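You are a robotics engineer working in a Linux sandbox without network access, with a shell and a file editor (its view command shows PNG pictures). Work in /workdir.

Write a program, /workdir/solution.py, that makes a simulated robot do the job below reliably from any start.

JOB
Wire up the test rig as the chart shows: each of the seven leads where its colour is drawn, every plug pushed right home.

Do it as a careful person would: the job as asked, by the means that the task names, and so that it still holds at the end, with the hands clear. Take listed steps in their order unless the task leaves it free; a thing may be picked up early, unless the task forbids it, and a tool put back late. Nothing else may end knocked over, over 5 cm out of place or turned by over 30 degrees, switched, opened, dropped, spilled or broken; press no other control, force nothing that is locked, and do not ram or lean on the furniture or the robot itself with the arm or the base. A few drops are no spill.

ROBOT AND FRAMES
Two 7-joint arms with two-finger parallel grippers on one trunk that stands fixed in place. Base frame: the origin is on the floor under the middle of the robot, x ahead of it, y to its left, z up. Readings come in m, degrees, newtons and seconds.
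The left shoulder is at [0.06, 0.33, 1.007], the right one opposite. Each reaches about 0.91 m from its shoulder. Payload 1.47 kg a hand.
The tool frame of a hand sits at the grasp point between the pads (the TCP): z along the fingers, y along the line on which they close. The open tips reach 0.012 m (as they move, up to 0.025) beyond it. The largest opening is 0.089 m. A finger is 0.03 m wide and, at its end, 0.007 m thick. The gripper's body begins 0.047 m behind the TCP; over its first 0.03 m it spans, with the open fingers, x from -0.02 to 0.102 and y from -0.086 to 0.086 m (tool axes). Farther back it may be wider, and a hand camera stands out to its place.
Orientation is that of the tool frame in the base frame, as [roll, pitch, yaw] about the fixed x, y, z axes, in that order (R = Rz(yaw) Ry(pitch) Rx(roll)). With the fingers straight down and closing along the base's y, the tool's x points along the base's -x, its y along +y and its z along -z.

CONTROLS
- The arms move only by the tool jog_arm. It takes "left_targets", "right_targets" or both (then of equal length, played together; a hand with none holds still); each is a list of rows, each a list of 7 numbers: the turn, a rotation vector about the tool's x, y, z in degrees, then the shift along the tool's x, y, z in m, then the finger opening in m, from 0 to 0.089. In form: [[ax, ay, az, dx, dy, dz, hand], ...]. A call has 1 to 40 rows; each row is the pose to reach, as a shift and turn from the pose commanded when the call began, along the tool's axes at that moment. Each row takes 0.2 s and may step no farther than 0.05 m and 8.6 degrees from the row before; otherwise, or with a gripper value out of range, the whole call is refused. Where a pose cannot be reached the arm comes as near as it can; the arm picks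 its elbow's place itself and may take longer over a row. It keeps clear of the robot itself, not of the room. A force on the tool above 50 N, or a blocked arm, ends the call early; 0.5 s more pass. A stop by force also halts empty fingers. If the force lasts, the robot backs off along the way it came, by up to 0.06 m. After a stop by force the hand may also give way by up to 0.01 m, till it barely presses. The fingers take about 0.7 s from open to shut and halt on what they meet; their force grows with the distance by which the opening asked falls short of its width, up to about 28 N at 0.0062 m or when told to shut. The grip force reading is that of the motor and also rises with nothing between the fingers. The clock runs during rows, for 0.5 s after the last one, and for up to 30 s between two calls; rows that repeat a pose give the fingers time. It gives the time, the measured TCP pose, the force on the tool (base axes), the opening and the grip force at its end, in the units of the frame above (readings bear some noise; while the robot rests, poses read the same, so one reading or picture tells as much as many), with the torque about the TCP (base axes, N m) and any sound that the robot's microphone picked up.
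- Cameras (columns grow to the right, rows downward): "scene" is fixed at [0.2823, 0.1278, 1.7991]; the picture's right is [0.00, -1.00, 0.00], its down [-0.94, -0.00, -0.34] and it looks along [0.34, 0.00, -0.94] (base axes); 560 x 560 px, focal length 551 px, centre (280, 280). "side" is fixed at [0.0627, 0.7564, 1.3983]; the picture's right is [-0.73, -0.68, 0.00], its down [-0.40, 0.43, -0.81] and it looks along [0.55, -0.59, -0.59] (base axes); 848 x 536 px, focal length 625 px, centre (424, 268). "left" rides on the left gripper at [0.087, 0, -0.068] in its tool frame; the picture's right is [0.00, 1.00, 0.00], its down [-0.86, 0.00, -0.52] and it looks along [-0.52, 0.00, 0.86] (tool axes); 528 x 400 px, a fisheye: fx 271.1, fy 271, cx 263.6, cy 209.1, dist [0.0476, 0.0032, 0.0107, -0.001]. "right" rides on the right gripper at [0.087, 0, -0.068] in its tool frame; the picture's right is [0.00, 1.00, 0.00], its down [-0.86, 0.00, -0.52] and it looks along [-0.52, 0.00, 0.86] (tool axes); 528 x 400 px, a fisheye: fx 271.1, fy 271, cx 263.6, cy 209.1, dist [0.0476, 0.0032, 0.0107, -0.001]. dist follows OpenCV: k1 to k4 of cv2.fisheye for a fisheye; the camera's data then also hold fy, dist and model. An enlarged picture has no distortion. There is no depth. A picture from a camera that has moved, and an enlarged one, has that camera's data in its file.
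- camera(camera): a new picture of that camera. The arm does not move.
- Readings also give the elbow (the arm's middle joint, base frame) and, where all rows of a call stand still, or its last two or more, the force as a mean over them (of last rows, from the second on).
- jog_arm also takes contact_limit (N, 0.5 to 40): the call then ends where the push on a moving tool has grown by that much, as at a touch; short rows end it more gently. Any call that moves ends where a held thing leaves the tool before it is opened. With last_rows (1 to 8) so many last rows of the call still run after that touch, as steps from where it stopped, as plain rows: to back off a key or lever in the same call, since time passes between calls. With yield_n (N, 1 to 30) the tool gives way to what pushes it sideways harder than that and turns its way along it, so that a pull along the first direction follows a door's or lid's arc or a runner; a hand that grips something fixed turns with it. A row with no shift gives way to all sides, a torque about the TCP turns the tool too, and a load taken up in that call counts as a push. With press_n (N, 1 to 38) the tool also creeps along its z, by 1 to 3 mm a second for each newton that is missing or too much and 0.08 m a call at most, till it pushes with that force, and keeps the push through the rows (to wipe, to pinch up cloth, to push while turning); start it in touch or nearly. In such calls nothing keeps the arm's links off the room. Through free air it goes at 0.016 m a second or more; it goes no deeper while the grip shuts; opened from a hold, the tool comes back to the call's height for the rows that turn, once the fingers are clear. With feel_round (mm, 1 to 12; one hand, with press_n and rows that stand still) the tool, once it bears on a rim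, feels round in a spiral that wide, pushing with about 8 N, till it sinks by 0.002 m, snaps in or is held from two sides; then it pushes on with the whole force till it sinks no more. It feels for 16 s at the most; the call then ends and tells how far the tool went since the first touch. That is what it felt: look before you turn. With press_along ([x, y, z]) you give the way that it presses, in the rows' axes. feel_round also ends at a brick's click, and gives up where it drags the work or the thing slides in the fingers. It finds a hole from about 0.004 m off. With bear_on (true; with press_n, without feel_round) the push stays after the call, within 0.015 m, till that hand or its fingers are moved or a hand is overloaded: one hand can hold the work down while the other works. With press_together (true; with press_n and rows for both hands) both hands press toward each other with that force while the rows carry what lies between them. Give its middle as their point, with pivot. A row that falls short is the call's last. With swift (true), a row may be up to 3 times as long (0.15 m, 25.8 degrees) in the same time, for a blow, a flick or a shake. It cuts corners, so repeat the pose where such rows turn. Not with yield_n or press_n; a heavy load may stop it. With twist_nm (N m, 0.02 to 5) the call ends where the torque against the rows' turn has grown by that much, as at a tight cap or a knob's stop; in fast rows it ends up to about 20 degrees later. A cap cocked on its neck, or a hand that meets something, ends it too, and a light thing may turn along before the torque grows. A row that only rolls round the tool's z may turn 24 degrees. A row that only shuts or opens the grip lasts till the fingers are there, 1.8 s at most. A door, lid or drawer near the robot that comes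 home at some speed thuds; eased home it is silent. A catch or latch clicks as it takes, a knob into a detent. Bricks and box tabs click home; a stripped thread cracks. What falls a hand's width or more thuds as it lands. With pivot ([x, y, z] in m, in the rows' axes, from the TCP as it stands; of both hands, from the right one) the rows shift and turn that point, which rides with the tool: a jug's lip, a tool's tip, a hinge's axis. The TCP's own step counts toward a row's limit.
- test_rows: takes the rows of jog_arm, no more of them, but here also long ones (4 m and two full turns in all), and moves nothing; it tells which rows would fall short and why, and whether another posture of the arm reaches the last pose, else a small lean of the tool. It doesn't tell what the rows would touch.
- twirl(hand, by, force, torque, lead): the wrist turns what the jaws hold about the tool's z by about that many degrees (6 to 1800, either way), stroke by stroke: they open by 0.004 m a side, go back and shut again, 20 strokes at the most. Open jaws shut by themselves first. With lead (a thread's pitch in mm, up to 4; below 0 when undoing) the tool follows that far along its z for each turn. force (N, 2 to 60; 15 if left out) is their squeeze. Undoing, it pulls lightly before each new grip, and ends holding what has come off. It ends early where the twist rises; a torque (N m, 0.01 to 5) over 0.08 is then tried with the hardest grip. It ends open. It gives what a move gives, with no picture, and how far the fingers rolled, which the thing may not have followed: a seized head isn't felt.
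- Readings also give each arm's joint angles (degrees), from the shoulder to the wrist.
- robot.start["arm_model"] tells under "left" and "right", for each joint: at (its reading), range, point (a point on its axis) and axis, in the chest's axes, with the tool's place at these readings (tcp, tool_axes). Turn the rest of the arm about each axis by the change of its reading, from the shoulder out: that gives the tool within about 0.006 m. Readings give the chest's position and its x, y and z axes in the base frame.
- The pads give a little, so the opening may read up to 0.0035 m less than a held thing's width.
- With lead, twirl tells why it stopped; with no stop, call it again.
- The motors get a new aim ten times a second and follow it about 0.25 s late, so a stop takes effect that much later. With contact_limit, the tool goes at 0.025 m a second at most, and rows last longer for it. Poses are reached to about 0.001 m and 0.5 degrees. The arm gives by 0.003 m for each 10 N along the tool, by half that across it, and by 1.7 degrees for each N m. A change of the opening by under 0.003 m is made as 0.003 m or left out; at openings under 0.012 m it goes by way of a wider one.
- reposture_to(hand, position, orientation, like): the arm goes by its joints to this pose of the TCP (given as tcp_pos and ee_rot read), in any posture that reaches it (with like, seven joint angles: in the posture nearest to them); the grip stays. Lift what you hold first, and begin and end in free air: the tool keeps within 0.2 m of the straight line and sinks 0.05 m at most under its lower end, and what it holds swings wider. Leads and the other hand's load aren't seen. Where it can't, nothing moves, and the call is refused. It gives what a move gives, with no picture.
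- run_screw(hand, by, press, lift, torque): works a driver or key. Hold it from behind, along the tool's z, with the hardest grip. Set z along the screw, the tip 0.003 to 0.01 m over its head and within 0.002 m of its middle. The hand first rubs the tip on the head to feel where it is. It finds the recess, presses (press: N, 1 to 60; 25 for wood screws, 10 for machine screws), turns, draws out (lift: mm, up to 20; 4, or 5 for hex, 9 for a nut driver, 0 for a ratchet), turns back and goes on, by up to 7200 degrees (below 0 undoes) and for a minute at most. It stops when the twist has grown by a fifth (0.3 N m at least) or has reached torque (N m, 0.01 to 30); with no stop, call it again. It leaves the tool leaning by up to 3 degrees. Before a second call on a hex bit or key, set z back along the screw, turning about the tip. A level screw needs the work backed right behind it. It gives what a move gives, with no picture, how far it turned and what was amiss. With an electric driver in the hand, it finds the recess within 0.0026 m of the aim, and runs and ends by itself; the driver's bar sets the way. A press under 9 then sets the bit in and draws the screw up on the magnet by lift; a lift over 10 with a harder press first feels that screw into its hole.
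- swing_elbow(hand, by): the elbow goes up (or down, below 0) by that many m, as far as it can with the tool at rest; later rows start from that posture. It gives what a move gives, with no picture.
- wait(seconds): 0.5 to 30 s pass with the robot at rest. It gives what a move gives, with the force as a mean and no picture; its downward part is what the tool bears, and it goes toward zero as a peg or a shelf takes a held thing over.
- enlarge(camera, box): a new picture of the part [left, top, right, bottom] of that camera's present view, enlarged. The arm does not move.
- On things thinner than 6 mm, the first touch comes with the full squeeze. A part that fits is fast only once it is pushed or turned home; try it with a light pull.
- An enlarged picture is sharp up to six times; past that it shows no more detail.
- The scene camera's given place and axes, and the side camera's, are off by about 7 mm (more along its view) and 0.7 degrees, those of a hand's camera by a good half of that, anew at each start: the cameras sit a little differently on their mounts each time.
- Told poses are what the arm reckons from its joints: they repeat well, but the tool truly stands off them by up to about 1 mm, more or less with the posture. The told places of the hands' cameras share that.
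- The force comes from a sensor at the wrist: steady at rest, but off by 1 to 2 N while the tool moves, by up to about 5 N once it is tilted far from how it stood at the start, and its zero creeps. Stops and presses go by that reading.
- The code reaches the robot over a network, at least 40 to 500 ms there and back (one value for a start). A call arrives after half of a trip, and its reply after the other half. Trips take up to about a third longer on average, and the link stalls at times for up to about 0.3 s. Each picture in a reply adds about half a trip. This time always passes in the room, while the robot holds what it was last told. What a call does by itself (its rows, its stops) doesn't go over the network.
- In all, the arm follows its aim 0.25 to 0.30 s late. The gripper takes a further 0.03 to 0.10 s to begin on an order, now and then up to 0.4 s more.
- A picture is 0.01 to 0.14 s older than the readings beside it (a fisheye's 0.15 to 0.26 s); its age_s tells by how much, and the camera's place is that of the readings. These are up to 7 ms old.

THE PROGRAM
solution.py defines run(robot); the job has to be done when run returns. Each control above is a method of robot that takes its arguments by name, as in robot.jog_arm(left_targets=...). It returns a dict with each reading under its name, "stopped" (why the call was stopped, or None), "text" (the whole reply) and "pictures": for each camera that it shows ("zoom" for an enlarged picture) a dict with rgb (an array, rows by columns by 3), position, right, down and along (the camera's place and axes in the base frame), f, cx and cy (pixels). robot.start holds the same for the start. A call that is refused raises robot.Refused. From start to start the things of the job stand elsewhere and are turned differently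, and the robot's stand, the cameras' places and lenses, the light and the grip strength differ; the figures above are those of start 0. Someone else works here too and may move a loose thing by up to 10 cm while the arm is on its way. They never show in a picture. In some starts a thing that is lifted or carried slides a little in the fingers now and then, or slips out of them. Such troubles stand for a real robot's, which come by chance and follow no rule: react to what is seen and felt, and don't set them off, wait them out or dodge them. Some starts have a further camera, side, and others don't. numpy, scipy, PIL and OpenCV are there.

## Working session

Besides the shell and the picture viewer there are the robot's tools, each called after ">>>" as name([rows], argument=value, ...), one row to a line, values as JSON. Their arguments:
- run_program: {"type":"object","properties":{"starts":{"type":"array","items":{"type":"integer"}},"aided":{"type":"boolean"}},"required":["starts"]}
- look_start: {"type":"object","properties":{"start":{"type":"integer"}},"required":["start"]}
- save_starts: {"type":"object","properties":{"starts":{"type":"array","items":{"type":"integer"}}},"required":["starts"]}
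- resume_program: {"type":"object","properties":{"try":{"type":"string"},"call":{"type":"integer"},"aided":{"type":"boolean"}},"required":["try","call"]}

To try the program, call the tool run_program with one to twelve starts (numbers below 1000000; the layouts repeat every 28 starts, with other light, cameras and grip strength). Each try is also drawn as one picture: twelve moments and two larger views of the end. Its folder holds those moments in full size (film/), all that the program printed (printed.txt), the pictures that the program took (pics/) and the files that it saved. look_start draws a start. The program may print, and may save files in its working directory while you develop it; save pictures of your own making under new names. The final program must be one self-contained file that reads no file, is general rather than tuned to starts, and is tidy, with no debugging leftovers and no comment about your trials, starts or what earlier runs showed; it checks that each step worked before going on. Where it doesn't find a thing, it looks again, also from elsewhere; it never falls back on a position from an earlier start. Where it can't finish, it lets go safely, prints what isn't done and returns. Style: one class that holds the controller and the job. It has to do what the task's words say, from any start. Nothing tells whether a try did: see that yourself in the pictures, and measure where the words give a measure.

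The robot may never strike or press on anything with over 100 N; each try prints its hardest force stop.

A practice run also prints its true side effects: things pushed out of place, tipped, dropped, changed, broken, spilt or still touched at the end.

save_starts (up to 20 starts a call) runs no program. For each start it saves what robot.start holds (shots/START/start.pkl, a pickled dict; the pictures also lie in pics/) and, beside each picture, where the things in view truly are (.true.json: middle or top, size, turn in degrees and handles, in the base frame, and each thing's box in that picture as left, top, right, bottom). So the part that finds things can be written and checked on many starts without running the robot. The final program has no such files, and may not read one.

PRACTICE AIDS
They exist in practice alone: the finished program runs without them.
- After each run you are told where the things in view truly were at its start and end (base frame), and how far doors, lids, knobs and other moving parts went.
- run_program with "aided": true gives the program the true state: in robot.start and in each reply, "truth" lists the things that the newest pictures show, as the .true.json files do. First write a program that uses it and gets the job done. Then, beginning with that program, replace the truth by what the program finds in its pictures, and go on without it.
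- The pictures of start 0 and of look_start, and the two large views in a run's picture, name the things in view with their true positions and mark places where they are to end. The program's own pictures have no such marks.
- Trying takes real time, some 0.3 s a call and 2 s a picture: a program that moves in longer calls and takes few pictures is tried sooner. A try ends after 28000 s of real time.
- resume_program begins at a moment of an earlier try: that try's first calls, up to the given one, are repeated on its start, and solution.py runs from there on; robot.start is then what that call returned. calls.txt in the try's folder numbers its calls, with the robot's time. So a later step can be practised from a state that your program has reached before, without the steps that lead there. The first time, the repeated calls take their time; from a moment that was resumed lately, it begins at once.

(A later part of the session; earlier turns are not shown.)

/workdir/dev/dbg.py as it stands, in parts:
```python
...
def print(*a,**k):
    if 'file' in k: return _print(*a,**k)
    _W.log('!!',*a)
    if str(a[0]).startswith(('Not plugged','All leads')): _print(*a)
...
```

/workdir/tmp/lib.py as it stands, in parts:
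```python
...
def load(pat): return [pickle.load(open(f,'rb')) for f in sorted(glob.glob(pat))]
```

```bash
cd /workdir && python - <<'EOF'
import json,glob,cv2,numpy as np
ims=[]
for s in range(28):
    f=glob.glob(f'shots/{s}/pics/*scene.png')[0]
    t=json.load(open(glob.glob(f'shots/{s}/pics/*scene*.true.json')[0]))
    c=[x for x in t['things'] if 'chart' in x['name']]
    im=cv2.imread(f)
    if not c: print(s,[x['name'] for x in t['things']]); continue
    l,tp,r,b=c[0]['box']
    ims.append(cv2.resize(im[max(tp,0):b,max(l,0):r],(280,200),interpolation=cv2.INTER_CUBIC))
print(len(ims))
while len(ims)%5: ims.append(np.zeros_like(ims[0]))
cv2.imwrite('tmp/m.png',np.vstack([np.hstack(ims[i:i+5]) for i in range(0,len(ims),5)]))
EOF
```

```text
0 ['black lead', 'black plug', 'black plug', 'red lead', 'red plug', 'red plug', 'yellow lead', 'yellow plug', 'yellow plug', 'grey lead', 'grey plug', 'grey plug', 'white lead', 'white plug', 'white plug', 'blue lead']
1 ['black lead', 'black plug', 'black plug', 'red lead', 'red plug', 'red plug', 'yellow lead', 'yellow plug', 'yellow plug', 'grey lead', 'grey plug', 'grey plug', 'white lead', 'white plug', 'white plug', 'blue lead']
2 ['black lead', 'black plug', 'black plug', 'red lead', 'red plug', 'red plug', 'yellow lead', 'yellow plug', 'yellow plug', 'grey lead', 'grey plug', 'grey plug', 'white lead', 'white plug', 'white plug', 'blue lead']
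3 ['black lead', 'black plug', 'black plug', 'red lead', 'red plug', 'red plug', 'yellow lead', 'yellow plug', 'yellow plug', 'grey lead', 'grey plug', 'grey plug', 'white lead', 'white plug', 'white plug', 'blue lead']
4 ['black lead', 'black plug', 'black plug', 'red lead', 'red plug', 'red plug', 'yellow lead', 'yellow plug', 'yellow plug', 'grey lead', 'grey plug', 'grey plug', 'white lead', 'white plug', 'white plug', 'blue lead']
5 ['black lead', 'black plug', 'black plug', 'red lead', 'red plug', 'red plug', 'yellow lead', 'yellow plug', 'yellow plug', 'grey lead', 'grey plug', 'grey plug', 'white lead', 'white plug', 'white plug', 'blue lead']
6 ['black lead', 'black plug', 'black plug', 'red lead', 'red plug', 'red plug', 'yellow lead', 'yellow plug', 'yellow plug', 'grey lead', 'grey plug', 'grey plug', 'white lead', 'white plug', 'white plug', 'blue lead']
7 ['black lead', 'black plug', 'black plug', 'red lead', 'red plug', 'red plug', 'yellow lead', 'yellow plug', 'yellow plug', 'grey lead', 'grey plug', 'grey plug', 'white lead', 'white plug', 'white plug', 'blue lead']
8 ['black lead', 'black plug', 'black plug', 'red lead', 'red plug', 'red plug', 'yellow lead', 'yellow plug', 'yellow plug', 'grey lead', 'grey plug', 'grey plug', 'white lead', 'white plug', 'white plug', 'blue lead']
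9 ['black lead', 'black plug', 'black plug', 'red lead', 'red plug', 'red plug', 'yellow lead', 'yellow plug', 'yellow plug', 'grey lead', 'grey plug', 'grey plug', 'white lead', 'white plug', 'white plug', 'blue lead']
10 ['black lead', 'black plug', 'black plug', 'red lead', 'red plug', 'red plug', 'yellow lead', 'yellow plug', 'yellow plug', 'grey lead', 'grey plug', 'grey plug', 'white lead', 'white plug', 'white plug', 'blue lead']
11 ['black lead', 'black plug', 'black plug', 'red lead', 'red plug', 'red plug', 'yellow lead', 'yellow plug', 'yellow plug', 'grey lead', 'grey plug', 'grey plug', 'white lead', 'white plug', 'white plug', 'blue lead']
12 ['black lead', 'black plug', 'black plug', 'red lead', 'red plug', 'red plug', 'yellow lead', 'yellow plug', 'yellow plug', 'grey lead', 'grey plug', 'grey plug', 'white lead', 'white plug', 'white plug', 'blue lead']
13 ['black lead', 'black plug', 'black plug', 'red lead', 'red plug', 'red plug', 'yellow lead', 'yellow plug', 'yellow plug', 'grey lead', 'grey plug', 'grey plug', 'white lead', 'white plug', 'white plug', 'blue lead']
14 ['black lead', 'black plug', 'black plug', 'red lead', 'red plug', 'red plug', 'yellow lead', 'yellow plug', 'yellow plug', 'grey lead', 'grey plug', 'grey plug', 'white lead', 'white plug', 'white plug', 'blue lead']
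15 ['black lead', 'black plug', 'black plug', 'red lead', 'red plug', 'red plug', 'yellow lead', 'yellow plug', 'yellow plug', 'grey lead', 'grey plug', 'grey plug', 'white lead', 'white plug', 'white plug', 'blue lead']
16 ['black lead', 'black plug', 'black plug', 'red lead', 'red plug', 'red plug', 'yellow lead', 'yellow plug', 'yellow plug', 'grey lead', 'grey plug', 'grey plug', 'white lead', 'white plug', 'white plug', 'blue lead']
17 ['black lead', 'black plug', 'black plug', 'red lead', 'red plug', 'red plug', 'yellow lead', 'yellow plug', 'yellow plug', 'grey lead', 'grey plug', 'grey plug', 'white lead', 'white plug', 'white plug', 'blue lead']
18 ['black lead', 'black plug', 'black plug', 'red lead', 'red plug', 'red plug', 'yellow lead', 'yellow plug', 'yellow plug', 'grey lead', 'grey plug', 'grey plug', 'white lead', 'white plug', 'white plug', 'blue lead']
19 ['black lead', 'black plug', 'black plug', 'red lead', 'red plug', 'red plug', 'yellow lead', 'yellow plug', 'yellow plug', 'grey lead', 'grey plug', 'grey plug', 'white lead', 'white plug', 'white plug', 'blue lead']
20 ['black lead', 'black plug', 'black plug', 'red lead', 'red plug', 'red plug', 'yellow lead', 'yellow plug', 'yellow plug', 'grey lead', 'grey plug', 'grey plug', 'white lead', 'white plug', 'white plug', 'blue lead']
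21 ['black lead', 'black plug', 'black plug', 'red lead', 'red plug', 'red plug', 'yellow lead', 'yellow plug', 'yellow plug', 'grey lead', 'grey plug', 'grey plug', 'white lead', 'white plug', 'white plug', 'blue lead']
22 ['black lead', 'black plug', 'black plug', 'red lead', 'red plug', 'red plug', 'yellow lead', 'yellow plug', 'yellow plug', 'grey lead', 'grey plug', 'grey plug', 'white lead', 'white plug', 'white plug', 'blue lead']
23 ['black lead', 'black plug', 'black plug', 'red lead', 'red plug', 'red plug', 'yellow lead', 'yellow plug', 'yellow plug', 'grey lead', 'grey plug', 'grey plug', 'white lead', 'white plug', 'white plug', 'blue lead']
24 ['black lead', 'black plug', 'black plug', 'red lead', 'red plug', 'red plug', 'yellow lead', 'yellow plug', 'yellow plug', 'grey lead', 'grey plug', 'grey plug', 'white lead', 'white plug', 'white plug', 'blue lead']
25 ['black lead', 'black plug', 'black plug', 'red lead', 'red plug', 'red plug', 'yellow lead', 'yellow plug', 'yellow plug', 'grey lead', 'grey plug', 'grey plug', 'white lead', 'white plug', 'white plug', 'blue lead']
26 ['black lead', 'black plug', 'black plug', 'red lead', 'red plug', 'red plug', 'yellow lead', 'yellow plug', 'yellow plug', 'grey lead', 'grey plug', 'grey plug', 'white lead', 'white plug', 'white plug', 'blue lead']
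27 ['black lead', 'black plug', 'black plug', 'red lead', 'red plug', 'red plug', 'yellow lead', 'yellow plug', 'yellow plug', 'grey lead', 'grey plug', 'grey plug', 'white lead', 'white plug', 'white plug', 'blue lead']
0Traceback (most recent call last):
  File "<stdin>", line 13, in <module>
    return _nx.concatenate(arrs, 0, dtype=dtype, casting=casting)
           ~~~~~~~~~~~~~~~^^^^^^^^^^^^^^^^^^^^^^^^^^^^^^^^^^^^^^^
ValueError: need at least one array to concatenate
```

>>> run_program(starts=[56,77,79,80,82,62,63,66,78,58,64,68])

```text
start 56: the program ran to its end; ended at 1178 s after 596 calls; force stops 0; side effects: none; picture: runs/048_start56/film.png
truly, at the start (base frame, m): black lead middle [0.658, 0.296, 0.753]; black plug middle [0.53, 0.311, 0.756], turned -89.0 degrees; black plug middle [0.531, 0.277, 0.756], turned -89.0 degrees; red lead middle [0.707, 0.357, 0.753]; red plug middle [0.59, 0.383, 0.756], turned -72.0 degrees; red plug middle [0.601, 0.351, 0.756], turned -72.0 degrees; yellow lead middle [0.596, 0.415, 0.753]; yellow plug middle [0.468, 0.393, 0.756], turned -73.0 degrees; yellow plug middle [0.478, 0.36, 0.756], turned -73.0 degrees; grey lead middle [0.625, 0.576, 0.753]; grey plug middle [0.506, 0.529, 0.756], turned -51.0 degrees; grey plug middle [0.527, 0.503, 0.756], turned -51.0 degrees; white lead middle [0.702, -0.17, 0.754]; white plug middle [0.592, -0.111, 0.754], turned -106.0 degrees; white plug middle [0.582, -0.139, 0.754], turned -111.0 degrees; blue lead middle [0.716, -0.179, 0.754]
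truly, at the end (base frame, m): black lead middle [0.667, 0.242, 0.824]; black plug middle [0.567, 0.225, 0.795], turned -180.0 degrees; black plug middle [0.667, 0.193, 0.829], turned -90.0 degrees; red lead middle [0.682, 0.172, 0.846]; red plug middle [0.667, 0.107, 0.803], turned -178.0 degrees; red plug middle [0.667, 0.228, 0.83], turned -90.0 degrees; yellow lead middle [0.663, 0.17, 0.863]; yellow plug middle [0.667, 0.069, 0.803], turned -179.0 degrees; yellow plug middle [0.567, 0.182, 0.795], turned -90.0 degrees; grey lead middle [0.612, 0.164, 0.868]; grey plug middle [0.543, 0.06, 0.795], turned 179.0 degrees; grey plug middle [0.667, 0.158, 0.83], turned -89.0 degrees; white lead middle [0.612, 0.052, 0.859]; white plug middle [0.543, 0.024, 0.794], turned -90.0 degrees; white plug middle [0.567, 0.138, 0.795], turned -89.0 degrees; blue lead middle [0.665, -0.042, 0.862]
All leads are plugged in.

start 77: the program ran to its end; ended at 1883 s after 1076 calls; force stops 0; side effects: none; picture: runs/048_start77/film.png
truly, at the start (base frame, m): black lead middle [0.602, 0.182, 0.753]; black plug middle [0.476, 0.211, 0.756], turned -95.0 degrees; black plug middle [0.473, 0.177, 0.756], turned -95.0 degrees; red lead middle [0.648, 0.28, 0.753]; red plug middle [0.519, 0.292, 0.756], turned -88.0 degrees; red plug middle [0.521, 0.258, 0.756], turned -88.0 degrees; yellow lead middle [0.591, 0.36, 0.753]; yellow plug middle [0.461, 0.362, 0.756], turned -83.0 degrees; yellow plug middle [0.465, 0.328, 0.756], turned -83.0 degrees; grey lead middle [0.664, 0.421, 0.753]; grey plug middle [0.538, 0.436, 0.756], turned -89.0 degrees; grey plug middle [0.539, 0.402, 0.756], turned -89.0 degrees; white lead middle [0.728, -0.271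, 0.752]; white plug middle [0.615, -0.216, 0.754], turned -108.0 degrees; white plug middle [0.604, -0.248, 0.754], turned -108.0 degrees; blue lead middle [0.658, -0.392, 0.754]
truly, at the end (base frame, m): black lead middle [0.645, 0.166, 0.873]; black plug middle [0.667, 0.093, 0.829], turned -90.0 degrees; black plug middle [0.567, 0.125, 0.795], turned -180.0 degrees; red lead middle [0.732, 0.073, 0.846]; red plug middle [0.667, 0.007, 0.803], turned 180.0 degrees; red plug middle [0.667, 0.128, 0.829], turned -90.0 degrees; yellow lead middle [0.669, 0.059, 0.849]; yellow plug middle [0.667, -0.031, 0.803], turned 180.0 degrees; yellow plug middle [0.567, 0.082, 0.795], turned -90.0 degrees; grey lead middle [0.613, 0.071, 0.864]; grey plug middle [0.543, -0.04, 0.794], turned 180.0 degrees; grey plug middle [0.667, 0.058, 0.83], turned -90.0 degrees; white lead middle [0.623, -0.182, 0.785]; white plug middle [0.543, -0.076, 0.794], turned -90.0 degrees; white plug middle [0.581, -0.295, 0.757], turned 35.0 degrees; blue lead middle [0.661, -0.144, 0.863]
            ^^^^^^^^^^^^^^^^^^^^^^^^^^
KeyError: 'time cap'

start 79: the program ran to its end; ended at 889 s after 551 calls; force stops 0; side effects: none; picture: runs/048_start79/film.png
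truly, at the start (base frame, m): black lead middle [0.646, 0.232, 0.753]; black plug middle [0.519, 0.256, 0.756], turned -94.0 degrees; black plug middle [0.516, 0.223, 0.756], turned -94.0 degrees; red lead middle [0.699, 0.322, 0.753]; red plug middle [0.581, 0.355, 0.756], turned -99.0 degrees; red plug middle [0.576, 0.321, 0.756], turned -99.0 degrees; yellow lead middle [0.548, 0.354, 0.753]; yellow plug middle [0.447, 0.354, 0.756], turned -119.0 degrees; yellow plug middle [0.431, 0.324, 0.756], turned -119.0 degrees; grey lead middle [0.667, 0.464, 0.753]; grey plug middle [0.541, 0.479, 0.756], turned -89.0 degrees; grey plug middle [0.542, 0.445, 0.756], turned -89.0 degrees; white lead middle [0.654, -0.159, 0.752]; white plug middle [0.528, -0.157, 0.754], turned -83.0 degrees; white plug middle [0.532, -0.19, 0.754], turned -83.0 degrees; blue lead middle [0.529, -0.209, 0.752]
truly, at the end (base frame, m): black lead middle [0.604, 0.205, 0.832]; black plug middle [0.617, 0.143, 0.829], turned -90.0 degrees; black plug middle [0.517, 0.175, 0.795], turned 91.0 degrees; red lead middle [0.677, 0.121, 0.858]; red plug middle [0.617, 0.057, 0.803], turned -179.0 degrees; red plug middle [0.617, 0.178, 0.829], turned -89.0 degrees; yellow lead middle [0.617, 0.11, 0.861]; yellow plug middle [0.617, 0.019, 0.803], turned -89.0 degrees; yellow plug middle [0.517, 0.132, 0.795], turned -90.0 degrees; grey lead middle [0.55, 0.115, 0.871]; grey plug middle [0.493, 0.01, 0.794], turned -178.0 degrees; grey plug middle [0.617, 0.108, 0.83], turned -89.0 degrees; white lead middle [0.573, 0.017, 0.841]; white plug middle [0.493, -0.026, 0.794], turned -89.0 degrees; white plug middle [0.517, 0.088, 0.795], turned -91.0 degrees; blue lead middle [0.594, -0.127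, 0.88]
All leads are plugged in.

start 80: the program ran to its end; ended at 1077 s after 648 calls; force stops 0; side effects: none; picture: runs/048_start80/film.png
truly, at the start (base frame, m): black lead middle [0.55, 0.275, 0.753]; black plug middle [0.43, 0.306, 0.756], turned -109.0 degrees; black plug middle [0.419, 0.274, 0.756], turned -109.0 degrees; red lead middle [0.654, 0.376, 0.754]; red plug middle [0.534, 0.381, 0.756], turned -84.0 degrees; red plug middle [0.538, 0.347, 0.756], turned -84.0 degrees; yellow lead middle [0.497, 0.355, 0.753]; yellow plug middle [0.371, 0.385, 0.756], turned -96.0 degrees; yellow plug middle [0.368, 0.352, 0.756], turned -96.0 degrees; grey lead middle [0.586, 0.464, 0.753]; grey plug middle [0.49, 0.547, 0.756], turned -123.0 degrees; grey plug middle [0.472, 0.518, 0.756], turned -123.0 degrees; white lead middle [0.651, -0.09, 0.752]; white plug middle [0.524, -0.094, 0.754], turned -61.0 degrees; white plug middle [0.54, -0.124, 0.754], turned -61.0 degrees; blue lead middle [0.48, -0.213, 0.752]
truly, at the end (base frame, m): black lead middle [0.565, 0.257, 0.85]; black plug middle [0.467, 0.225, 0.795], turned 180.0 degrees; black plug middle [0.567, 0.193, 0.829], turned -89.0 degrees; red lead middle [0.62, 0.162, 0.874]; red plug middle [0.567, 0.107, 0.803], turned -180.0 degrees; red plug middle [0.567, 0.228, 0.829], turned -90.0 degrees; yellow lead middle [0.561, 0.168, 0.869]; yellow plug middle [0.567, 0.069, 0.803], turned 180.0 degrees; yellow plug middle [0.467, 0.182, 0.795], turned -90.0 degrees; grey lead middle [0.502, 0.165, 0.871]; grey plug middle [0.443, 0.06, 0.794], turned -180.0 degrees; grey plug middle [0.567, 0.158, 0.83], turned -90.0 degrees; white lead middle [0.522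, 0.065, 0.835]; white plug middle [0.443, 0.024, 0.794], turned -90.0 degrees; white plug middle [0.466, 0.138, 0.796], turned -90.0 degrees; blue lead middle [0.559, -0.046, 0.863]
All leads are plugged in.

start 82: the program ran to its end; ended at 1293 s after 739 calls; force stops 0; side effects: none; picture: runs/048_start82/film.png
truly, at the start (base frame, m): black lead middle [0.661, 0.337, 0.754]; black plug middle [0.532, 0.324, 0.756], turned -76.0 degrees; black plug middle [0.541, 0.291, 0.756], turned -80.0 degrees; red lead middle [0.579, 0.329, 0.754]; red plug middle [0.451, 0.315, 0.756], turned -76.0 degrees; red plug middle [0.459, 0.282, 0.756], turned -77.0 degrees; yellow lead middle [0.547, 0.369, 0.753]; yellow plug middle [0.421, 0.402, 0.756], turned -97.0 degrees; yellow plug middle [0.419, 0.368, 0.756], turned -94.0 degrees; grey lead middle [0.568, 0.516, 0.753]; grey plug middle [0.446, 0.546, 0.756], turned -96.0 degrees; grey plug middle [0.442, 0.512, 0.756], turned -96.0 degrees; white lead middle [0.601, -0.158, 0.752]; white plug middle [0.489, -0.101, 0.754], turned -107.0 degrees; white plug middle [0.479, -0.134, 0.754], turned -109.0 degrees; blue lead middle [0.633, -0.167, 0.755]
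truly, at the end (base frame, m): black lead middle [0.564, 0.213, 0.827]; black plug middle [0.617, 0.193, 0.829], turned 90.0 degrees; black plug middle [0.517, 0.225, 0.795], turned -90.0 degrees; red lead middle [0.649, 0.187, 0.854]; red plug middle [0.617, 0.107, 0.803], turned 180.0 degrees; red plug middle [0.617, 0.228, 0.829], turned -89.0 degrees; yellow lead middle [0.619, 0.157, 0.859]; yellow plug middle [0.617, 0.069, 0.803], turned -180.0 degrees; yellow plug middle [0.517, 0.182, 0.795], turned -90.0 degrees; grey lead middle [0.59, 0.066, 0.883]; grey plug middle [0.493, 0.06, 0.794], turned -179.0 degrees; grey plug middle [0.617, 0.158, 0.83], turned -89.0 degrees; white lead middle [0.576, 0.066, 0.838]; white plug middle [0.493, 0.024, 0.794], turned -90.0 degrees; white plug middle [0.517, 0.138, 0.796], turned -90.0 degrees; blue lead middle [0.613, -0.044, 0.864]
All leads are plugged in.

start 62: the program ran to its end; ended at 1756 s after 1022 calls; force stops 1, the hardest at 50 N; side effects: none; picture: runs/048_start62/film.png
truly, at the start (base frame, m): black lead middle [0.73, 0.333, 0.755]; black plug middle [0.656, 0.355, 0.756], turned -125.0 degrees; black plug middle [0.636, 0.327, 0.756], turned -123.0 degrees; red lead middle [0.647, 0.371, 0.756]; red plug middle [0.536, 0.376, 0.756], turned -113.0 degrees; red plug middle [0.523, 0.345, 0.756], turned -113.0 degrees; yellow lead middle [0.632, 0.368, 0.753]; yellow plug middle [0.535, 0.454, 0.756], turned -124.0 degrees; yellow plug middle [0.516, 0.426, 0.756], turned -124.0 degrees; grey lead middle [0.67, 0.542, 0.753]; grey plug middle [0.556, 0.595, 0.756], turned -107.0 degrees; grey plug middle [0.546, 0.563, 0.756], turned -107.0 degrees; white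 lead middle [0.757, -0.078, 0.752]; white plug middle [0.636, -0.045, 0.754], turned -98.0 degrees; white plug middle [0.631, -0.078, 0.754], turned -98.0 degrees; blue lead middle [0.664, -0.156, 0.752]
truly, at the end (base frame, m): black lead middle [0.663, 0.287, 0.828]; black plug middle [0.717, 0.243, 0.829], turned -104.0 degrees; black plug middle [0.617, 0.275, 0.795], turned 0.0 degrees; red lead middle [0.78, 0.214, 0.871]; red plug middle [0.717, 0.157, 0.803], turned -92.0 degrees; red plug middle [0.717, 0.278, 0.829], turned -92.0 degrees; yellow lead middle [0.683, 0.188, 0.806]; yellow plug middle [0.717, 0.119, 0.803], turned 0.0 degrees; yellow plug middle [0.617, 0.232, 0.795], turned -90.0 degrees; grey lead middle [0.685, 0.119, 0.893]; grey plug middle [0.593, 0.11, 0.794], turned -180.0 degrees; grey plug middle [0.717, 0.208, 0.83], turned -90.0 degrees; white lead middle [0.673, 0.117, 0.835]; white plug middle [0.593, 0.074, 0.794], turned -91.0 degrees; white plug middle [0.616, 0.188, 0.795], turned -90.0 degrees; blue lead middle [0.711, 0.011, 0.867]
All leads are plugged in.

start 63: the program ran to its end; ended at 1000 s after 621 calls; force stops 1, the hardest at 50 N; side effects: none; picture: runs/048_start63/film.png
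truly, at the start (base frame, m): black lead middle [0.623, 0.154, 0.753]; black plug middle [0.492, 0.151, 0.756], turned -73.0 degrees; black plug middle [0.502, 0.118, 0.756], turned -73.0 degrees; red lead middle [0.704, 0.198, 0.753]; red plug middle [0.576, 0.215, 0.756], turned -90.0 degrees; red plug middle [0.576, 0.181, 0.756], turned -90.0 degrees; yellow lead middle [0.591, 0.299, 0.753]; yellow plug middle [0.467, 0.265, 0.756], turned -66.0 degrees; yellow plug middle [0.478, 0.233, 0.756], turned -67.0 degrees; grey lead middle [0.637, 0.307, 0.755]; grey plug middle [0.542, 0.391, 0.756], turned -119.0 degrees; grey plug middle [0.523, 0.362, 0.756], turned -126.0 degrees; white lead middle [0.667, -0.244, 0.752]; white plug middle [0.539, -0.246, 0.754], turned -65.0 degrees; white plug middle [0.553, -0.277, 0.754], turned -65.0 degrees; blue lead middle [0.585, -0.315, 0.752]
truly, at the end (base frame, m): black lead middle [0.656, 0.097, 0.83]; black plug middle [0.667, 0.043, 0.829], turned -89.0 degrees; black plug middle [0.567, 0.075, 0.795], turned -180.0 degrees; red lead middle [0.731, 0.023, 0.842]; red plug middle [0.667, -0.043, 0.803], turned -179.0 degrees; red plug middle [0.667, 0.078, 0.829], turned -90.0 degrees; yellow lead middle [0.657, 0.022, 0.858]; yellow plug middle [0.667, -0.081, 0.803], turned -178.0 degrees; yellow plug middle [0.567, 0.032, 0.795], turned -91.0 degrees; grey lead middle [0.646, -0.007, 0.863]; grey plug middle [0.543, -0.09, 0.795], turned 90.0 degrees; grey plug middle [0.667, 0.008, 0.83], turned -180.0 degrees; white lead middle [0.625, -0.082, 0.836]; white plug middle [0.543, -0.127, 0.794], turned -89.0 degrees; white plug middle [0.567, -0.012, 0.796], turned -90.0 degrees; blue lead middle [0.652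, -0.216, 0.872]
All leads are plugged in.

start 66: the program ran to its end; ended at 1053 s after 587 calls; force stops 0; side effects: none; picture: runs/048_start66/film.png
truly, at the start (base frame, m): black lead middle [0.745, 0.277, 0.753]; black plug middle [0.629, 0.22, 0.756], turned -57.0 degrees; black plug middle [0.648, 0.192, 0.756], turned -56.0 degrees; red lead middle [0.684, 0.237, 0.757]; red plug middle [0.577, 0.307, 0.756], turned -115.0 degrees; red plug middle [0.563, 0.277, 0.756], turned -115.0 degrees; yellow lead middle [0.638, 0.325, 0.753]; yellow plug middle [0.521, 0.379, 0.756], turned -107.0 degrees; yellow plug middle [0.51, 0.347, 0.756], turned -107.0 degrees; grey lead middle [0.712, 0.464, 0.753]; grey plug middle [0.586, 0.451, 0.756], turned -76.0 degrees; grey plug middle [0.594, 0.418, 0.756], turned -76.0 degrees; white lead middle [0.618, -0.236, 0.752]; white plug middle [0.499, -0.207, 0.754], turned -104.0 degrees; white plug middle [0.491, -0.24, 0.754], turned -104.0 degrees; blue lead middle [0.717, -0.277, 0.752]
truly, at the end (base frame, m): black lead middle [0.655, 0.161, 0.882]; black plug middle [0.567, 0.125, 0.795], turned -179.0 degrees; black plug middle [0.667, 0.093, 0.829], turned -90.0 degrees; red lead middle [0.73, 0.073, 0.858]; red plug middle [0.667, 0.007, 0.803], turned -180.0 degrees; red plug middle [0.667, 0.128, 0.829], turned -90.0 degrees; yellow lead middle [0.67, 0.059, 0.854]; yellow plug middle [0.667, -0.031, 0.803], turned -180.0 degrees; yellow plug middle [0.567, 0.082, 0.795], turned -90.0 degrees; grey lead middle [0.603, 0.073, 0.861]; grey plug middle [0.543, -0.04, 0.794], turned -179.0 degrees; grey plug middle [0.667, 0.058, 0.83], turned -90.0 degrees; white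 lead middle [0.61, -0.042, 0.866]; white plug middle [0.543, -0.076, 0.795], turned -90.0 degrees; white plug middle [0.566, 0.038, 0.796], turned -91.0 degrees; blue lead middle [0.657, -0.145, 0.865]
All leads are plugged in.

start 78: the program ran to its end; ended at 1675 s after 907 calls; force stops 0; side effects: tr grey lead a is still touched; picture: runs/048_start78/film.png
truly, at the start (base frame, m): black lead middle [0.6, 0.187, 0.753]; black plug middle [0.473, 0.163, 0.756], turned -73.0 degrees; black plug middle [0.483, 0.132, 0.756], turned -71.0 degrees; red lead middle [0.581, 0.231, 0.753]; red plug middle [0.448, 0.235, 0.756], turned -84.0 degrees; red plug middle [0.458, 0.206, 0.756], turned -87.0 degrees; yellow lead middle [0.668, 0.233, 0.754]; yellow plug middle [0.576, 0.318, 0.756], turned -117.0 degrees; yellow plug middle [0.536, 0.272, 0.756], turned -113.0 degrees; grey lead middle [0.559, 0.418, 0.753]; grey plug middle [0.435, 0.397, 0.756], turned -73.0 degrees; grey plug middle [0.445, 0.365, 0.756], turned -73.0 degrees; white lead middle [0.536, -0.272, 0.753]; white plug middle [0.405, -0.242, 0.754], turned -98.0 degrees; white plug middle [0.422, -0.278, 0.754], turned -105.0 degrees; blue lead middle [0.665, -0.291, 0.755]
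truly, at the end (base frame, m): black lead middle [0.618, 0.096, 0.843]; black plug middle [0.617, 0.043, 0.829], turned 1.0 degrees; black plug middle [0.517, 0.075, 0.795], turned 1.0 degrees; red lead middle [0.641, 0.067, 0.841]; red plug middle [0.617, -0.043, 0.803], turned -179.0 degrees; red plug middle [0.617, 0.078, 0.829], turned -91.0 degrees; yellow lead middle [0.614, 0.009, 0.843]; yellow plug middle [0.517, 0.032, 0.795], turned -180.0 degrees; yellow plug middle [0.617, -0.081, 0.803], turned -89.0 degrees; grey lead middle [0.556, 0.017, 0.866]; grey plug middle [0.493, -0.09, 0.799], turned -180.0 degrees; grey plug middle [0.617, 0.008, 0.831], turned -90.0 degrees; white lead middle [0.56, -0.103, 0.822]; white plug middle [0.493, -0.124, 0.795], turned -90.0 degrees; white plug middle [0.517, -0.012, 0.795], turned -93.0 degrees; blue lead middle [0.607, -0.199, 0.862]
            ^^^^^^^^^^^^^^^^^^^^^^^^^^
KeyError: 'time cap'

start 58: the program ran to its end; ended at 1121 s after 716 calls; force stops 0; side effects: none; picture: runs/048_start58/film.png
truly, at the start (base frame, m): black lead middle [0.762, 0.334, 0.754]; black plug middle [0.634, 0.315, 0.756], turned -74.0 degrees; black plug middle [0.643, 0.282, 0.756], turned -74.0 degrees; red lead middle [0.663, 0.348, 0.757]; red plug middle [0.538, 0.372, 0.756], turned -95.0 degrees; red plug middle [0.535, 0.338, 0.756], turned -95.0 degrees; yellow lead middle [0.741, 0.402, 0.753]; yellow plug middle [0.621, 0.45, 0.756], turned -104.0 degrees; yellow plug middle [0.613, 0.417, 0.756], turned -104.0 degrees; grey lead middle [0.745, 0.548, 0.753]; grey plug middle [0.619, 0.531, 0.756], turned -75.0 degrees; grey plug middle [0.628, 0.498, 0.756], turned -75.0 degrees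; white lead middle [0.731, -0.154, 0.752]; white plug middle [0.622, -0.091, 0.754], turned -112.0 degrees; white plug middle [0.609, -0.123, 0.754], turned -112.0 degrees; blue lead middle [0.641, -0.09, 0.759]
truly, at the end (base frame, m): black lead middle [0.719, 0.189, 0.87]; black plug middle [0.717, 0.193, 0.829], turned -90.0 degrees; black plug middle [0.617, 0.225, 0.795], turned -180.0 degrees; red lead middle [0.777, 0.176, 0.845]; red plug middle [0.717, 0.107, 0.803], turned -180.0 degrees; red plug middle [0.717, 0.228, 0.829], turned -91.0 degrees; yellow lead middle [0.715, 0.159, 0.866]; yellow plug middle [0.717, 0.069, 0.803], turned -105.0 degrees; yellow plug middle [0.617, 0.182, 0.795], turned -90.0 degrees; grey lead middle [0.645, 0.167, 0.85]; grey plug middle [0.593, 0.06, 0.794], turned 179.0 degrees; grey plug middle [0.718, 0.159, 0.831], turned -60.0 degrees; white lead middle [0.674, 0.066, 0.833]; white plug middle [0.593, 0.024, 0.794], turned -90.0 degrees; white plug middle [0.616, 0.138, 0.795], turned -90.0 degrees; blue lead middle [0.691, -0.065, 0.877]
All leads are plugged in.

start 64: the program ran to its end; ended at 1586 s after 963 calls; force stops 0; side effects: tr grey lead b is still touched; tr black lead is still touched; tr yellow lead is still touched; tr white lead is still touched; picture: runs/048_start64/film.png
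truly, at the start (base frame, m): black lead middle [0.517, 0.369, 0.754]; black plug middle [0.406, 0.314, 0.756], turned -48.0 degrees; black plug middle [0.423, 0.273, 0.756], turned -49.0 degrees; red lead middle [0.498, 0.32, 0.753]; red plug middle [0.399, 0.408, 0.756], turned -124.0 degrees; red plug middle [0.378, 0.363, 0.756], turned -117.0 degrees; yellow lead middle [0.565, 0.497, 0.754]; yellow plug middle [0.448, 0.452, 0.756], turned -61.0 degrees; yellow plug middle [0.457, 0.421, 0.756], turned -65.0 degrees; grey lead middle [0.563, 0.488, 0.755]; grey plug middle [0.445, 0.534, 0.756], turned -99.0 degrees; grey plug middle [0.438, 0.501, 0.756], turned -100.0 degrees; white lead middle [0.608, -0.108, 0.752]; white plug middle [0.482, -0.115, 0.754], turned -78.0 degrees; white plug middle [0.489, -0.149, 0.754], turned -78.0 degrees; blue lead middle [0.503, -0.191, 0.752]
truly, at the end (base frame, m): black lead middle [0.558, 0.168, 0.842]; black plug middle [0.567, 0.193, 0.829], turned -101.0 degrees; black plug middle [0.467, 0.225, 0.795], turned 179.0 degrees; red lead middle [0.634, 0.169, 0.858]; red plug middle [0.567, 0.107, 0.803], turned -180.0 degrees; red plug middle [0.567, 0.228, 0.829], turned -91.0 degrees; yellow lead middle [0.557, 0.156, 0.835]; yellow plug middle [0.567, 0.069, 0.803], turned -87.0 degrees; yellow plug middle [0.467, 0.182, 0.795], turned -91.0 degrees; grey lead middle [0.584, 0.214, 0.841]; grey plug middle [0.522, 0.268, 0.757], turned -57.0 degrees; grey plug middle [0.568, 0.158, 0.836], turned 90.0 degrees; white lead middle [0.525, 0.065, 0.826]; white plug middle [0.443, 0.025, 0.794], turned -90.0 degrees; white plug middle [0.467, 0.138, 0.795], turned -92.0 degrees; blue lead middle [0.543,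 -0.063, 0.867]
            ^^^^^^^^^^^^^^^^^^^^^^^^^^
KeyError: 'time cap'

start 68: the program ran to its end; ended at 1010 s after 631 calls; force stops 0; side effects: none; picture: runs/048_start68/film.png
truly, at the start (base frame, m): black lead middle [0.761, 0.266, 0.753]; black plug middle [0.634, 0.246, 0.756], turned -73.0 degrees; black plug middle [0.643, 0.213, 0.756], turned -74.0 degrees; red lead middle [0.674, 0.303, 0.753]; red plug middle [0.545, 0.313, 0.756], turned -86.0 degrees; red plug middle [0.548, 0.279, 0.756], turned -86.0 degrees; yellow lead middle [0.689, 0.359, 0.753]; yellow plug middle [0.561, 0.38, 0.756], turned -93.0 degrees; yellow plug middle [0.56, 0.346, 0.756], turned -93.0 degrees; grey lead middle [0.663, 0.46, 0.753]; grey plug middle [0.538, 0.478, 0.756], turned -90.0 degrees; grey plug middle [0.538, 0.444, 0.756], turned -90.0 degrees; white lead middle [0.634, -0.188, 0.752]; white plug middle [0.518, -0.14, 0.754], turned -105.0 degrees; white plug middle [0.509, -0.173, 0.754], turned -105.0 degrees; blue lead middle [0.774, -0.276, 0.752]
truly, at the end (base frame, m): black lead middle [0.719, 0.14, 0.871]; black plug middle [0.717, 0.143, 0.829], turned -87.0 degrees; black plug middle [0.617, 0.175, 0.795], turned -180.0 degrees; red lead middle [0.783, 0.12, 0.854]; red plug middle [0.717, 0.057, 0.803], turned 180.0 degrees; red plug middle [0.717, 0.178, 0.829], turned -91.0 degrees; yellow lead middle [0.708, 0.112, 0.865]; yellow plug middle [0.717, 0.019, 0.804], turned -85.0 degrees; yellow plug middle [0.617, 0.132, 0.795], turned -90.0 degrees; grey lead middle [0.691, 0.018, 0.881]; grey plug middle [0.593, 0.01, 0.794], turned -90.0 degrees; grey plug middle [0.717, 0.108, 0.83], turned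 -104.0 degrees; white lead middle [0.672, 0.018, 0.837]; white plug middle [0.592, -0.026, 0.794], turned -90.0 degrees; white plug middle [0.616, 0.088, 0.795], turned -91.0 degrees; blue lead middle [0.709, -0.094, 0.864]
All leads are plugged in.
```

```bash
cd /workdir; grep -H "END real" runs/048_start*/log.txt; W=500 python tmp/sm.py runs/048_start77/log.txt runs/048_start78/log.txt runs/048_start64/log.txt runs/048_start62/log.txt | grep -v ": T[e]*([^)]*) ok$"
```

```text
runs/048_start56/log.txt:END real 2051
runs/048_start58/log.txt:END real 2118
runs/048_start62/log.txt:END real 2967
runs/048_start63/log.txt:END real 1958
runs/048_start64/log.txt:END real 3201
runs/048_start66/log.txt:END real 2041
runs/048_start68/log.txt:END real 1981
runs/048_start77/log.txt:END real 3204
runs/048_start78/log.txt:END real 3201
runs/048_start79/log.txt:END real 1627
runs/048_start80/log.txt:END real 2106
runs/048_start82/log.txt:END real 2476
--- 048_start77
103 supply -: S(-86,93,356) T(-57,124,4) ok
288 jig DATA: S(20,-324,60) T(-76,-387,52) FAIL !plug has slipped ANEW POP ok S(6,-440,28) T(-46,-372,76) !plug is not held well T(-50,-372,88) !plug is not held well N(-52,-372,88) T(-56,-374,96) !plug is not held well Ne(-55,-364,100) Se(-91,-366,104) T(5,-431,116) !plug is not held well S(4,-420,112) ANEW POP ok Ne(-1,-451,8) Ne(-28,-454,8) Se(-52,-452,0) Se(-70,-422,348) Ne(-55,-348,312) Ne(-77,-323,312) Se(-108,-312,312) Se(-44,-349,308) Ne(-73,-344,304) ANEW POP ok
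853 hub 3: N(31,-270,340) S(36,-297,344) T(-46,-341,344) ok
911 pink phone: N(-30,-268,348) S(-55,-292,0) T(-62,-343,12) ok
1041 jig DATA: Se(16,-382,308)
--- 048_start78
102 supply -: S(-45,107,340) T(-38,149,332) ok
149 jig -: S(-21,95,352) T(6,134,336) ok
267 hub 1: S(-107,-276,352) T(-38,-409,48) ok
316 jig DATA: S(-92,-323,352) S(-14,-347,352) T(-47,-406,4) ok
379 hub 2: T(-60,-286,56) FAIL FAIL FAIL !plug did not go in S(-53,-275,52) T(-28,-384,64) FAIL FAIL FAIL !plug did not go in T(-14,-360,64) !plug is not held well Ne(16,-237,264) S(-11,-324,156) T(-9,-360,160) ok
748 hub 3: N(34,-262,32) S(16,-306,40) T(3,-373,48) ok
872 hub 12V: T(8,217,312) FAIL
--- 048_start64
101 supply -: S(-40,110,356) S(-37,90,356) T(-37,155,12) ok
363 purple phone: Se(-40,-446,60) T(-21,-460,64) ok
409 hub 3: S(-84,-353,356) T(-75,-431,0) ok
451 pink phone: Se(-67,-376,28) T(-60,-402,40) FAIL FAIL !plug has slipped Se(89,-272,116) !fingers shut on nothin N(25,-217,56) N(22,-229,64) N(22,-230,64) N(22,-231,64) N(22,-232,68) S(30,-264,84) ANEW POP ok T(-27,-470,160) ok
698 supply 12V: S(-7,322,292) T(-15,287,288) FAIL POP FAIL POP FAIL !plug did not go in T(43,114,96) FAIL FAIL POP FAIL !plug did not go in S(98,146,208) T(3,212,240) FAIL
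--- 048_start62
103 supply -: N(25,90,328) S(23,91,324) !force on tool passed i T(50,160,16) FAIL ok
202 jig -: S(58,114,248) !fingers shut on nothin S(61,111,240) !fingers shut on nothin N(63,110,236) N(70,132,236) T(45,143,244) !something lies under f T(45,138,240) !something lies under f S(48,138,248) T(9,182,264) !plug has slipped T(24,173,244) ok
385 meter COM: T(65,-9,184) !something lies under f ANEW POP ok T(23,257,288) ok
485 hub 1: S(27,-275,352) S(-77,-318,356) T(-103,-342,356) THUD !held thing left tool;  N(-80,-310,328) T(-86,-284,344) ok
579 jig DATA: Se(-110,-312,28) T(-92,-416,48) !plug sits badly in fin Se(-90,-411,28) Ne(-74,-432,36) Ne(-96,-444,36) Se(-112,-447,32) T(-80,-436,72) ok
738 hub 2: S(-12,-422,8) T(-66,-428,12) ok
784 purple phone: Se(-12,-457,72) T(-51,-447,64) !plug sits badly in fin T(-59,-437,76) ok
943 hub 12V: S(59,133,336) T(-13,182,328) ok !!! All leads are plugg
```

```bash
cd /workdir && cat tmp/ev.py | head -20; grep -n "PUSH\|held\|^>>\|^==\|!!" runs/048_start64/log.txt | awk -F: '$1>700' | cut -c1-420 | tail -45
```

```text
import sys,re
# ev.py run start from to: events with picture numbers
f=f'runs/{sys.argv[1]}_start{sys.argv[2]}/log.txt'; a,b=int(sys.argv[3]),int(sys.argv[4]); n=0; out=''
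for l in open(f):
    m=re.match(r'  (\d+) t=',l)
    if m: n=int(m.group(1))
    if not a<=n<=b: continue
    l=l.strip()
    if l.startswith('pic') and 'find' in l: out+=f'\n{n} p{l.split()[1]}'
    elif l.startswith('pic'): out+=f' p{l.split()[1]}'
    elif l.startswith('>>'): out+=' '+re.sub(r'[\[\]]| +',' ',l[3:]).replace('.','').replace('  ',' ')
    elif l.startswith('no way'): out+=' X;'
    elif l.startswith('cannot'): out+=' cf'
    elif l.startswith(('held','!!')): out+=' '+l[:60]
    elif l.startswith('PUSH'): out+='\n     '+l[:260]
print(out)
703:!! grey to supply 12V: the plug did not go in
714:>> take barrel [ 43. 114.   0.] 96
721:  held 30 lean 72/68 tip -3.7 -39.3 roll 0 
730:  PUSH supply 12V L72 FAIL (-0.5,-0.5)0.5:4 1.5:6 2.7:8 3.2:12 3.5:14 (-1.1,-0.6)3.9:18 (-1.3,-0.5)4.2:21 | 3.9:5 3.9:8 4.2:10 5.0:14 5.3:16 7.1:17 (5.7,-0.3)7.4:20 | miss [0. 0.]
734:  held 26 lean 62/60 tip -10.0 -38.5 roll 0 
750:  PUSH supply 12V L62 FAIL (-0.8,-0.5)0.8:5 1.7:8 2.7:9 3.5:11 4.0:14 5.5:16 (-1.4,-0.2)6.9:17* | miss [0. 0.]
754:  held 27 lean 62/60 tip -11.0 -42.2 roll 0 
771:  PUSH supply 12V L62 FAIL (-0.9,-0.7)1.1:5 2.1:7 3.3:10 3.7:12 3.9:15 5.3:17 (-2.1,-1.0)5.7:21 | 6.1:4 5.8:8 5.8:11 5.9:15 (0.4,-0.2)6.0:18 (0.2,-0.2)6.2:22 | miss [0. 0.]
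775:!! grey to supply 12V: the plug did not go in
787:>> shift barrel [ 98. 146.   0.] 208
803:>> take barrel [  3. 212.   0.] 240
810:  held 29 lean 78/75 tip -2.0 -40.2 roll 0 
815:  PUSH supply 12V L74 FAIL (-0.8,-0.8)2.2:6 3.1:9 3.9:12 4.2:14 (-1.4,-0.8)4.7:20 | miss [0. 0.]
```

```bash
cd /workdir && grep -n "PUSH\|held\|^>>\|^==\|!!" runs/048_start78/log.txt | cut -c1-520 | sed -n '/== green hub 2/,$p' | grep -v "no way"
```

```text
330:== green hub 2 call 379 real 1170
340:>> take A [ -60. -286.    0.] 56
347:  held 18 lean 74/68 tip -8.5 -37.1 roll 0 
355:  PUSH hub 2 L74 FAIL (-1.5,-0.5)4.0:9 (-1.9,-0.7)4.0:9 (-0.5,-0.6)4.1:9 (-1.8,-1.5)4.2:9 (-2.1,0.2)3.9:9 (-0.9,-1.1)4.1:9 (-1.3,0.2)4.2:9 (-2.7,-1.3)4.1:9 (-2.7,0.3)4.1:10 (-0.0,-1.1)4.4:9 4.4:14 | (-1.0,-0.6)4.0:12 (-4.6,-1.6)3.9:12 (-0.2,-0.7)4.1:12 (-2.3,-2.8)4.2:11 (-2.2,0.7)4.5:12 | (-2.8,-2.8)4.2:12 (-3.0,0.8)4.0:13 (-1.0,-3.1)4.1:12 (-1.4,0.5)4.2:12 | miss [-0.7 -0.7]
359:  held 17 lean 68/68 tip -10.7 -35.6 roll 0 
372:  PUSH hub 2 L68 FAIL (-1.1,-0.8)2.6:10 (-1.5,-0.9)2.6:10 (0.1,-0.8)2.5:10 (-1.3,-1.7)2.7:10 (-1.2,0.2)2.7:10 (-0.5,-1.9)2.7:9 (0.0,0.1)2.8:9 (-2.5,-1.8)2.6:9 (-2.4,0.1)2.9:9 (0.6,-1.9)2.8:10 (0.3,-0.2)2.8:10 (-2.4,-1.1)2.7:9 (0.9,-0.7)2.6:10 (-0.9,-2.3)2.7:9 (-1.0,0.9)2.8:10 (-1.8,-2.5)2.7:10 (-1.9,0.8)2.9:9 (0.1,-2.9)2.7:10 (0.2,0.6)2.6:10 | miss [-0.7 -0.7]
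376:  held 15 lean 70/68 tip -10.7 -36.1 roll 0 
390:  PUSH hub 2 L70 FAIL (-1.3,-0.3)3.0:11 (-1.9,-0.5)3.4:10 (-0.2,-0.9)3.2:10 (-1.4,-1.6)3.3:10 (-1.6,0.6)3.2:10 (-0.7,-1.3)3.2:10 (-1.1,0.3)3.2:10 (-2.8,-0.9)3.1:10 (-2.8,0.3)3.3:10 (0.5,-1.0)3.1:10 (0.1,0.3)3.2:10 (-2.6,-0.1)3.2:10 (0.8,-0.8)3.4:10 (-0.9,-2.0)3.4:10 (-1.0,1.1)3.1:10 (-1.9,-2.4)3.3:10 (-1.9,1.3)3.3:10 (-0.3,-1.8)3.4:10 (-0.3,1.1)3.3:10 | miss [-0.7 -0.7]
394:!! green to hub 2: the plug did not go in
405:>> take A [ -53. -275.    0.] 52
407:>> shift A [ -53. -275.    0.] 52
423:>> take A [ -28. -384.    0.] 64
430:  held 15 lean 76/75 tip -8.2 -36.0 roll 0 
436:  PUSH hub 2 L76 FAIL (-1.6,-0.3)1.5:11 (-2.2,0.1)1.8:11 (0.0,-0.3)1.6:10 (-1.2,-0.9)1.9:11 (-1.5,0.8)1.8:10 (-0.2,-0.8)1.8:10 (-0.9,0.5)1.6:10 (-2.8,-0.9)1.6:11 (-2.2,0.9)1.5:10 (0.6,-0.9)1.6:10 (0.1,0.6)1.7:10 (-2.7,0.2)1.6:11 (0.9,-0.1)1.9:10 (-0.8,-1.4)1.7:10 (-1.6,1.6)1.7:10 (-2.0,-1.8)1.9:10 (-2.4,1.5)1.8:11 (0.1,-1.3)1.9:10 (-0.5,1.0)1.9:10 | miss [-0.7 -0.7]
440:  held 17 lean 76/75 tip -8.2 -36.2 roll 0 
454:  PUSH hub 2 L76 FAIL (-1.5,-0.3)2.0:11 (-2.2,-1.2)2.0:11 (0.1,-1.1)2.0:10 (-1.3,-1.9)2.0:10 (-1.8,-0.3)2.1:10 (-0.7,-1.5)1.9:10 (-1.0,-0.1)1.9:10 (-3.0,-1.5)1.9:10 (-2.5,-0.5)2.0:10 (0.1,-1.8)2.0:10 (-0.0,-0.2)2.1:10 (-2.8,-0.8)1.9:10 (0.7,-1.3)2.2:10 (-1.3,-2.7)1.9:10 (-1.2,0.1)1.8:11 (-2.3,-3.1)1.7:10 (-2.5,0.9)2.1:11 (-0.3,-2.8)1.9:10 (-0.4,0.9)1.9:11 | miss [-0.7 -0.7]
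458:  held 19 lean 76/75 tip -8.5 -37.0 roll 0 
473:  PUSH hub 2 L76 FAIL (-1.3,-0.8)0.6:10 (-1.5,-0.5)0.5:10 (-0.2,-0.5)0.6:10 (-1.3,-1.2)0.1:10 (-1.7,0.4)0.4:10 (-0.2,-1.2)0.4:10 (-0.7,0.5)0.5:10 (-2.3,-1.0)0.5:10 (-2.6,0.6)0.6:11 (0.5,-1.0)0.7:10 (0.1,0.6)0.7:10 0.8:15 | (-4.0,-1.6)0.9:13 (-0.5,-1.3)0.7:13 (-2.5,-2.5)0.7:13 (-1.9,0.6)0.5:13 (-2.9,-3.0)0.6:12 (-3.0,0.0)0.7:13 (-1.4,-2.5)0.6:12 (-1.2,0.0)0.7:13 | miss [-0.7 -0.7]
477:!! green to hub 2: the plug did not go in
488:>> take A [ -14. -360.    0.] 64
495:  held 6 lean 72/60 tip -10.5 -36.0 roll 0 
498:!! green to hub 2: the plug is not held well
515:>> shift C on edge [  16. -237.   10.] 264
517:>> nudge C on edge [  16. -237.   10.] 264
530:>> take A [ -11. -324.    0.] 156
532:>> shift A [ -11. -324.    0.] 156
548:>> take A [  -9. -360.    0.] 160
555:  held 19 lean 66/68 tip -11.5 -37.3 roll 90 
561:  PUSH hub 2 L66 OK (-1.2,-1.8)3.6:6 5.0:10 6.0:13 (-1.0,-2.3)9.5:11* 9.5:16 | miss [-0.7 -1.8]
564:== green purple phone call 717 real 2696
573:>> take C [ -54. -357.    0.] 40
580:  held 22 lean 60/60 tip -6.0 -30.0 roll 0 
585:  PUSH purple phone L60 OK (-1.4,-0.6)1.3:5 (-2.6,-0.4)1.2:5 (-0.9,-0.5)1.5:6 1.7:8 2.1:10 3.0:12 3.5:13 4.2:15 (-2.0,-0.2)7.2:14* | miss [ 0.2 -0.5]
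588:== blue hub 3 call 748 real 2774
596:>> take A [  34. -262.    0.] 32
598:>> shift A [  34. -262.    0.] 32
600:>> nudge A [  34. -262.    0.] 32
613:>> take A [  16. -306.    0.] 40
615:>> shift A [  16. -306.    0.] 40
631:>> take A [   3. -373.    0.] 48
638:  held 23 lean 68/68 tip -6.5 -37.6 roll 0 
643:  PUSH hub 3 L68 OK (-1.0,-0.7)1.0:10 (-3.2,0.3)3.5:6 4.8:8 5.4:12 6.0:15 (-3.8,0.6)9.2:14* | miss [-1.6  0.3]
646:== blue pink phone call 805 real 2927
656:>> take C [ -23. -338.    0.] 32
663:  held 21 lean 60/60 tip -6.0 -30.5 roll 0 
668:  PUSH pink phone L60 OK (-1.2,-0.4)0.7:6 (-2.1,-0.3)0.7:6 (0.0,-0.4)0.6:6 (-1.6,-1.4)0.7:7 (-1.5,1.0)0.6:6 (-0.2,-1.0)0.7:6 (-0.7,0.6)0.6:7 (-2.5,-1.0)1.5:6 1.8:9 3.0:11 3.3:13 3.3:15 (-4.0,-0.3)7.4:14* | miss [-2. -1.]
675:== grey supply 12V call 846 real 3042
683:>> take barrel [-69. 335.   0.] 16
691:  held 34 lean 60/60 tip -4.7 -36.7 roll 0 
696:  PUSH supply 12V L60 OK (-0.4,-1.1)1.4:5 2.8:7 3.4:10 3.8:12 4.3:14 (-0.9,-1.1)7.8:12* | miss [ 0.  -1.1]
699:== grey hub 12V call 872 real 3125
708:>> take barrel [  8. 217.   0.] 312
717:  held 33 lean 60/60 tip -4.7 -36.7 roll 0 
722:  PUSH hub 12V L60 FAIL (-0.3,-0.7)1.7:5 2.3:8 3.8:10 4.6:13 miss [ 0.  -1.1]
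```

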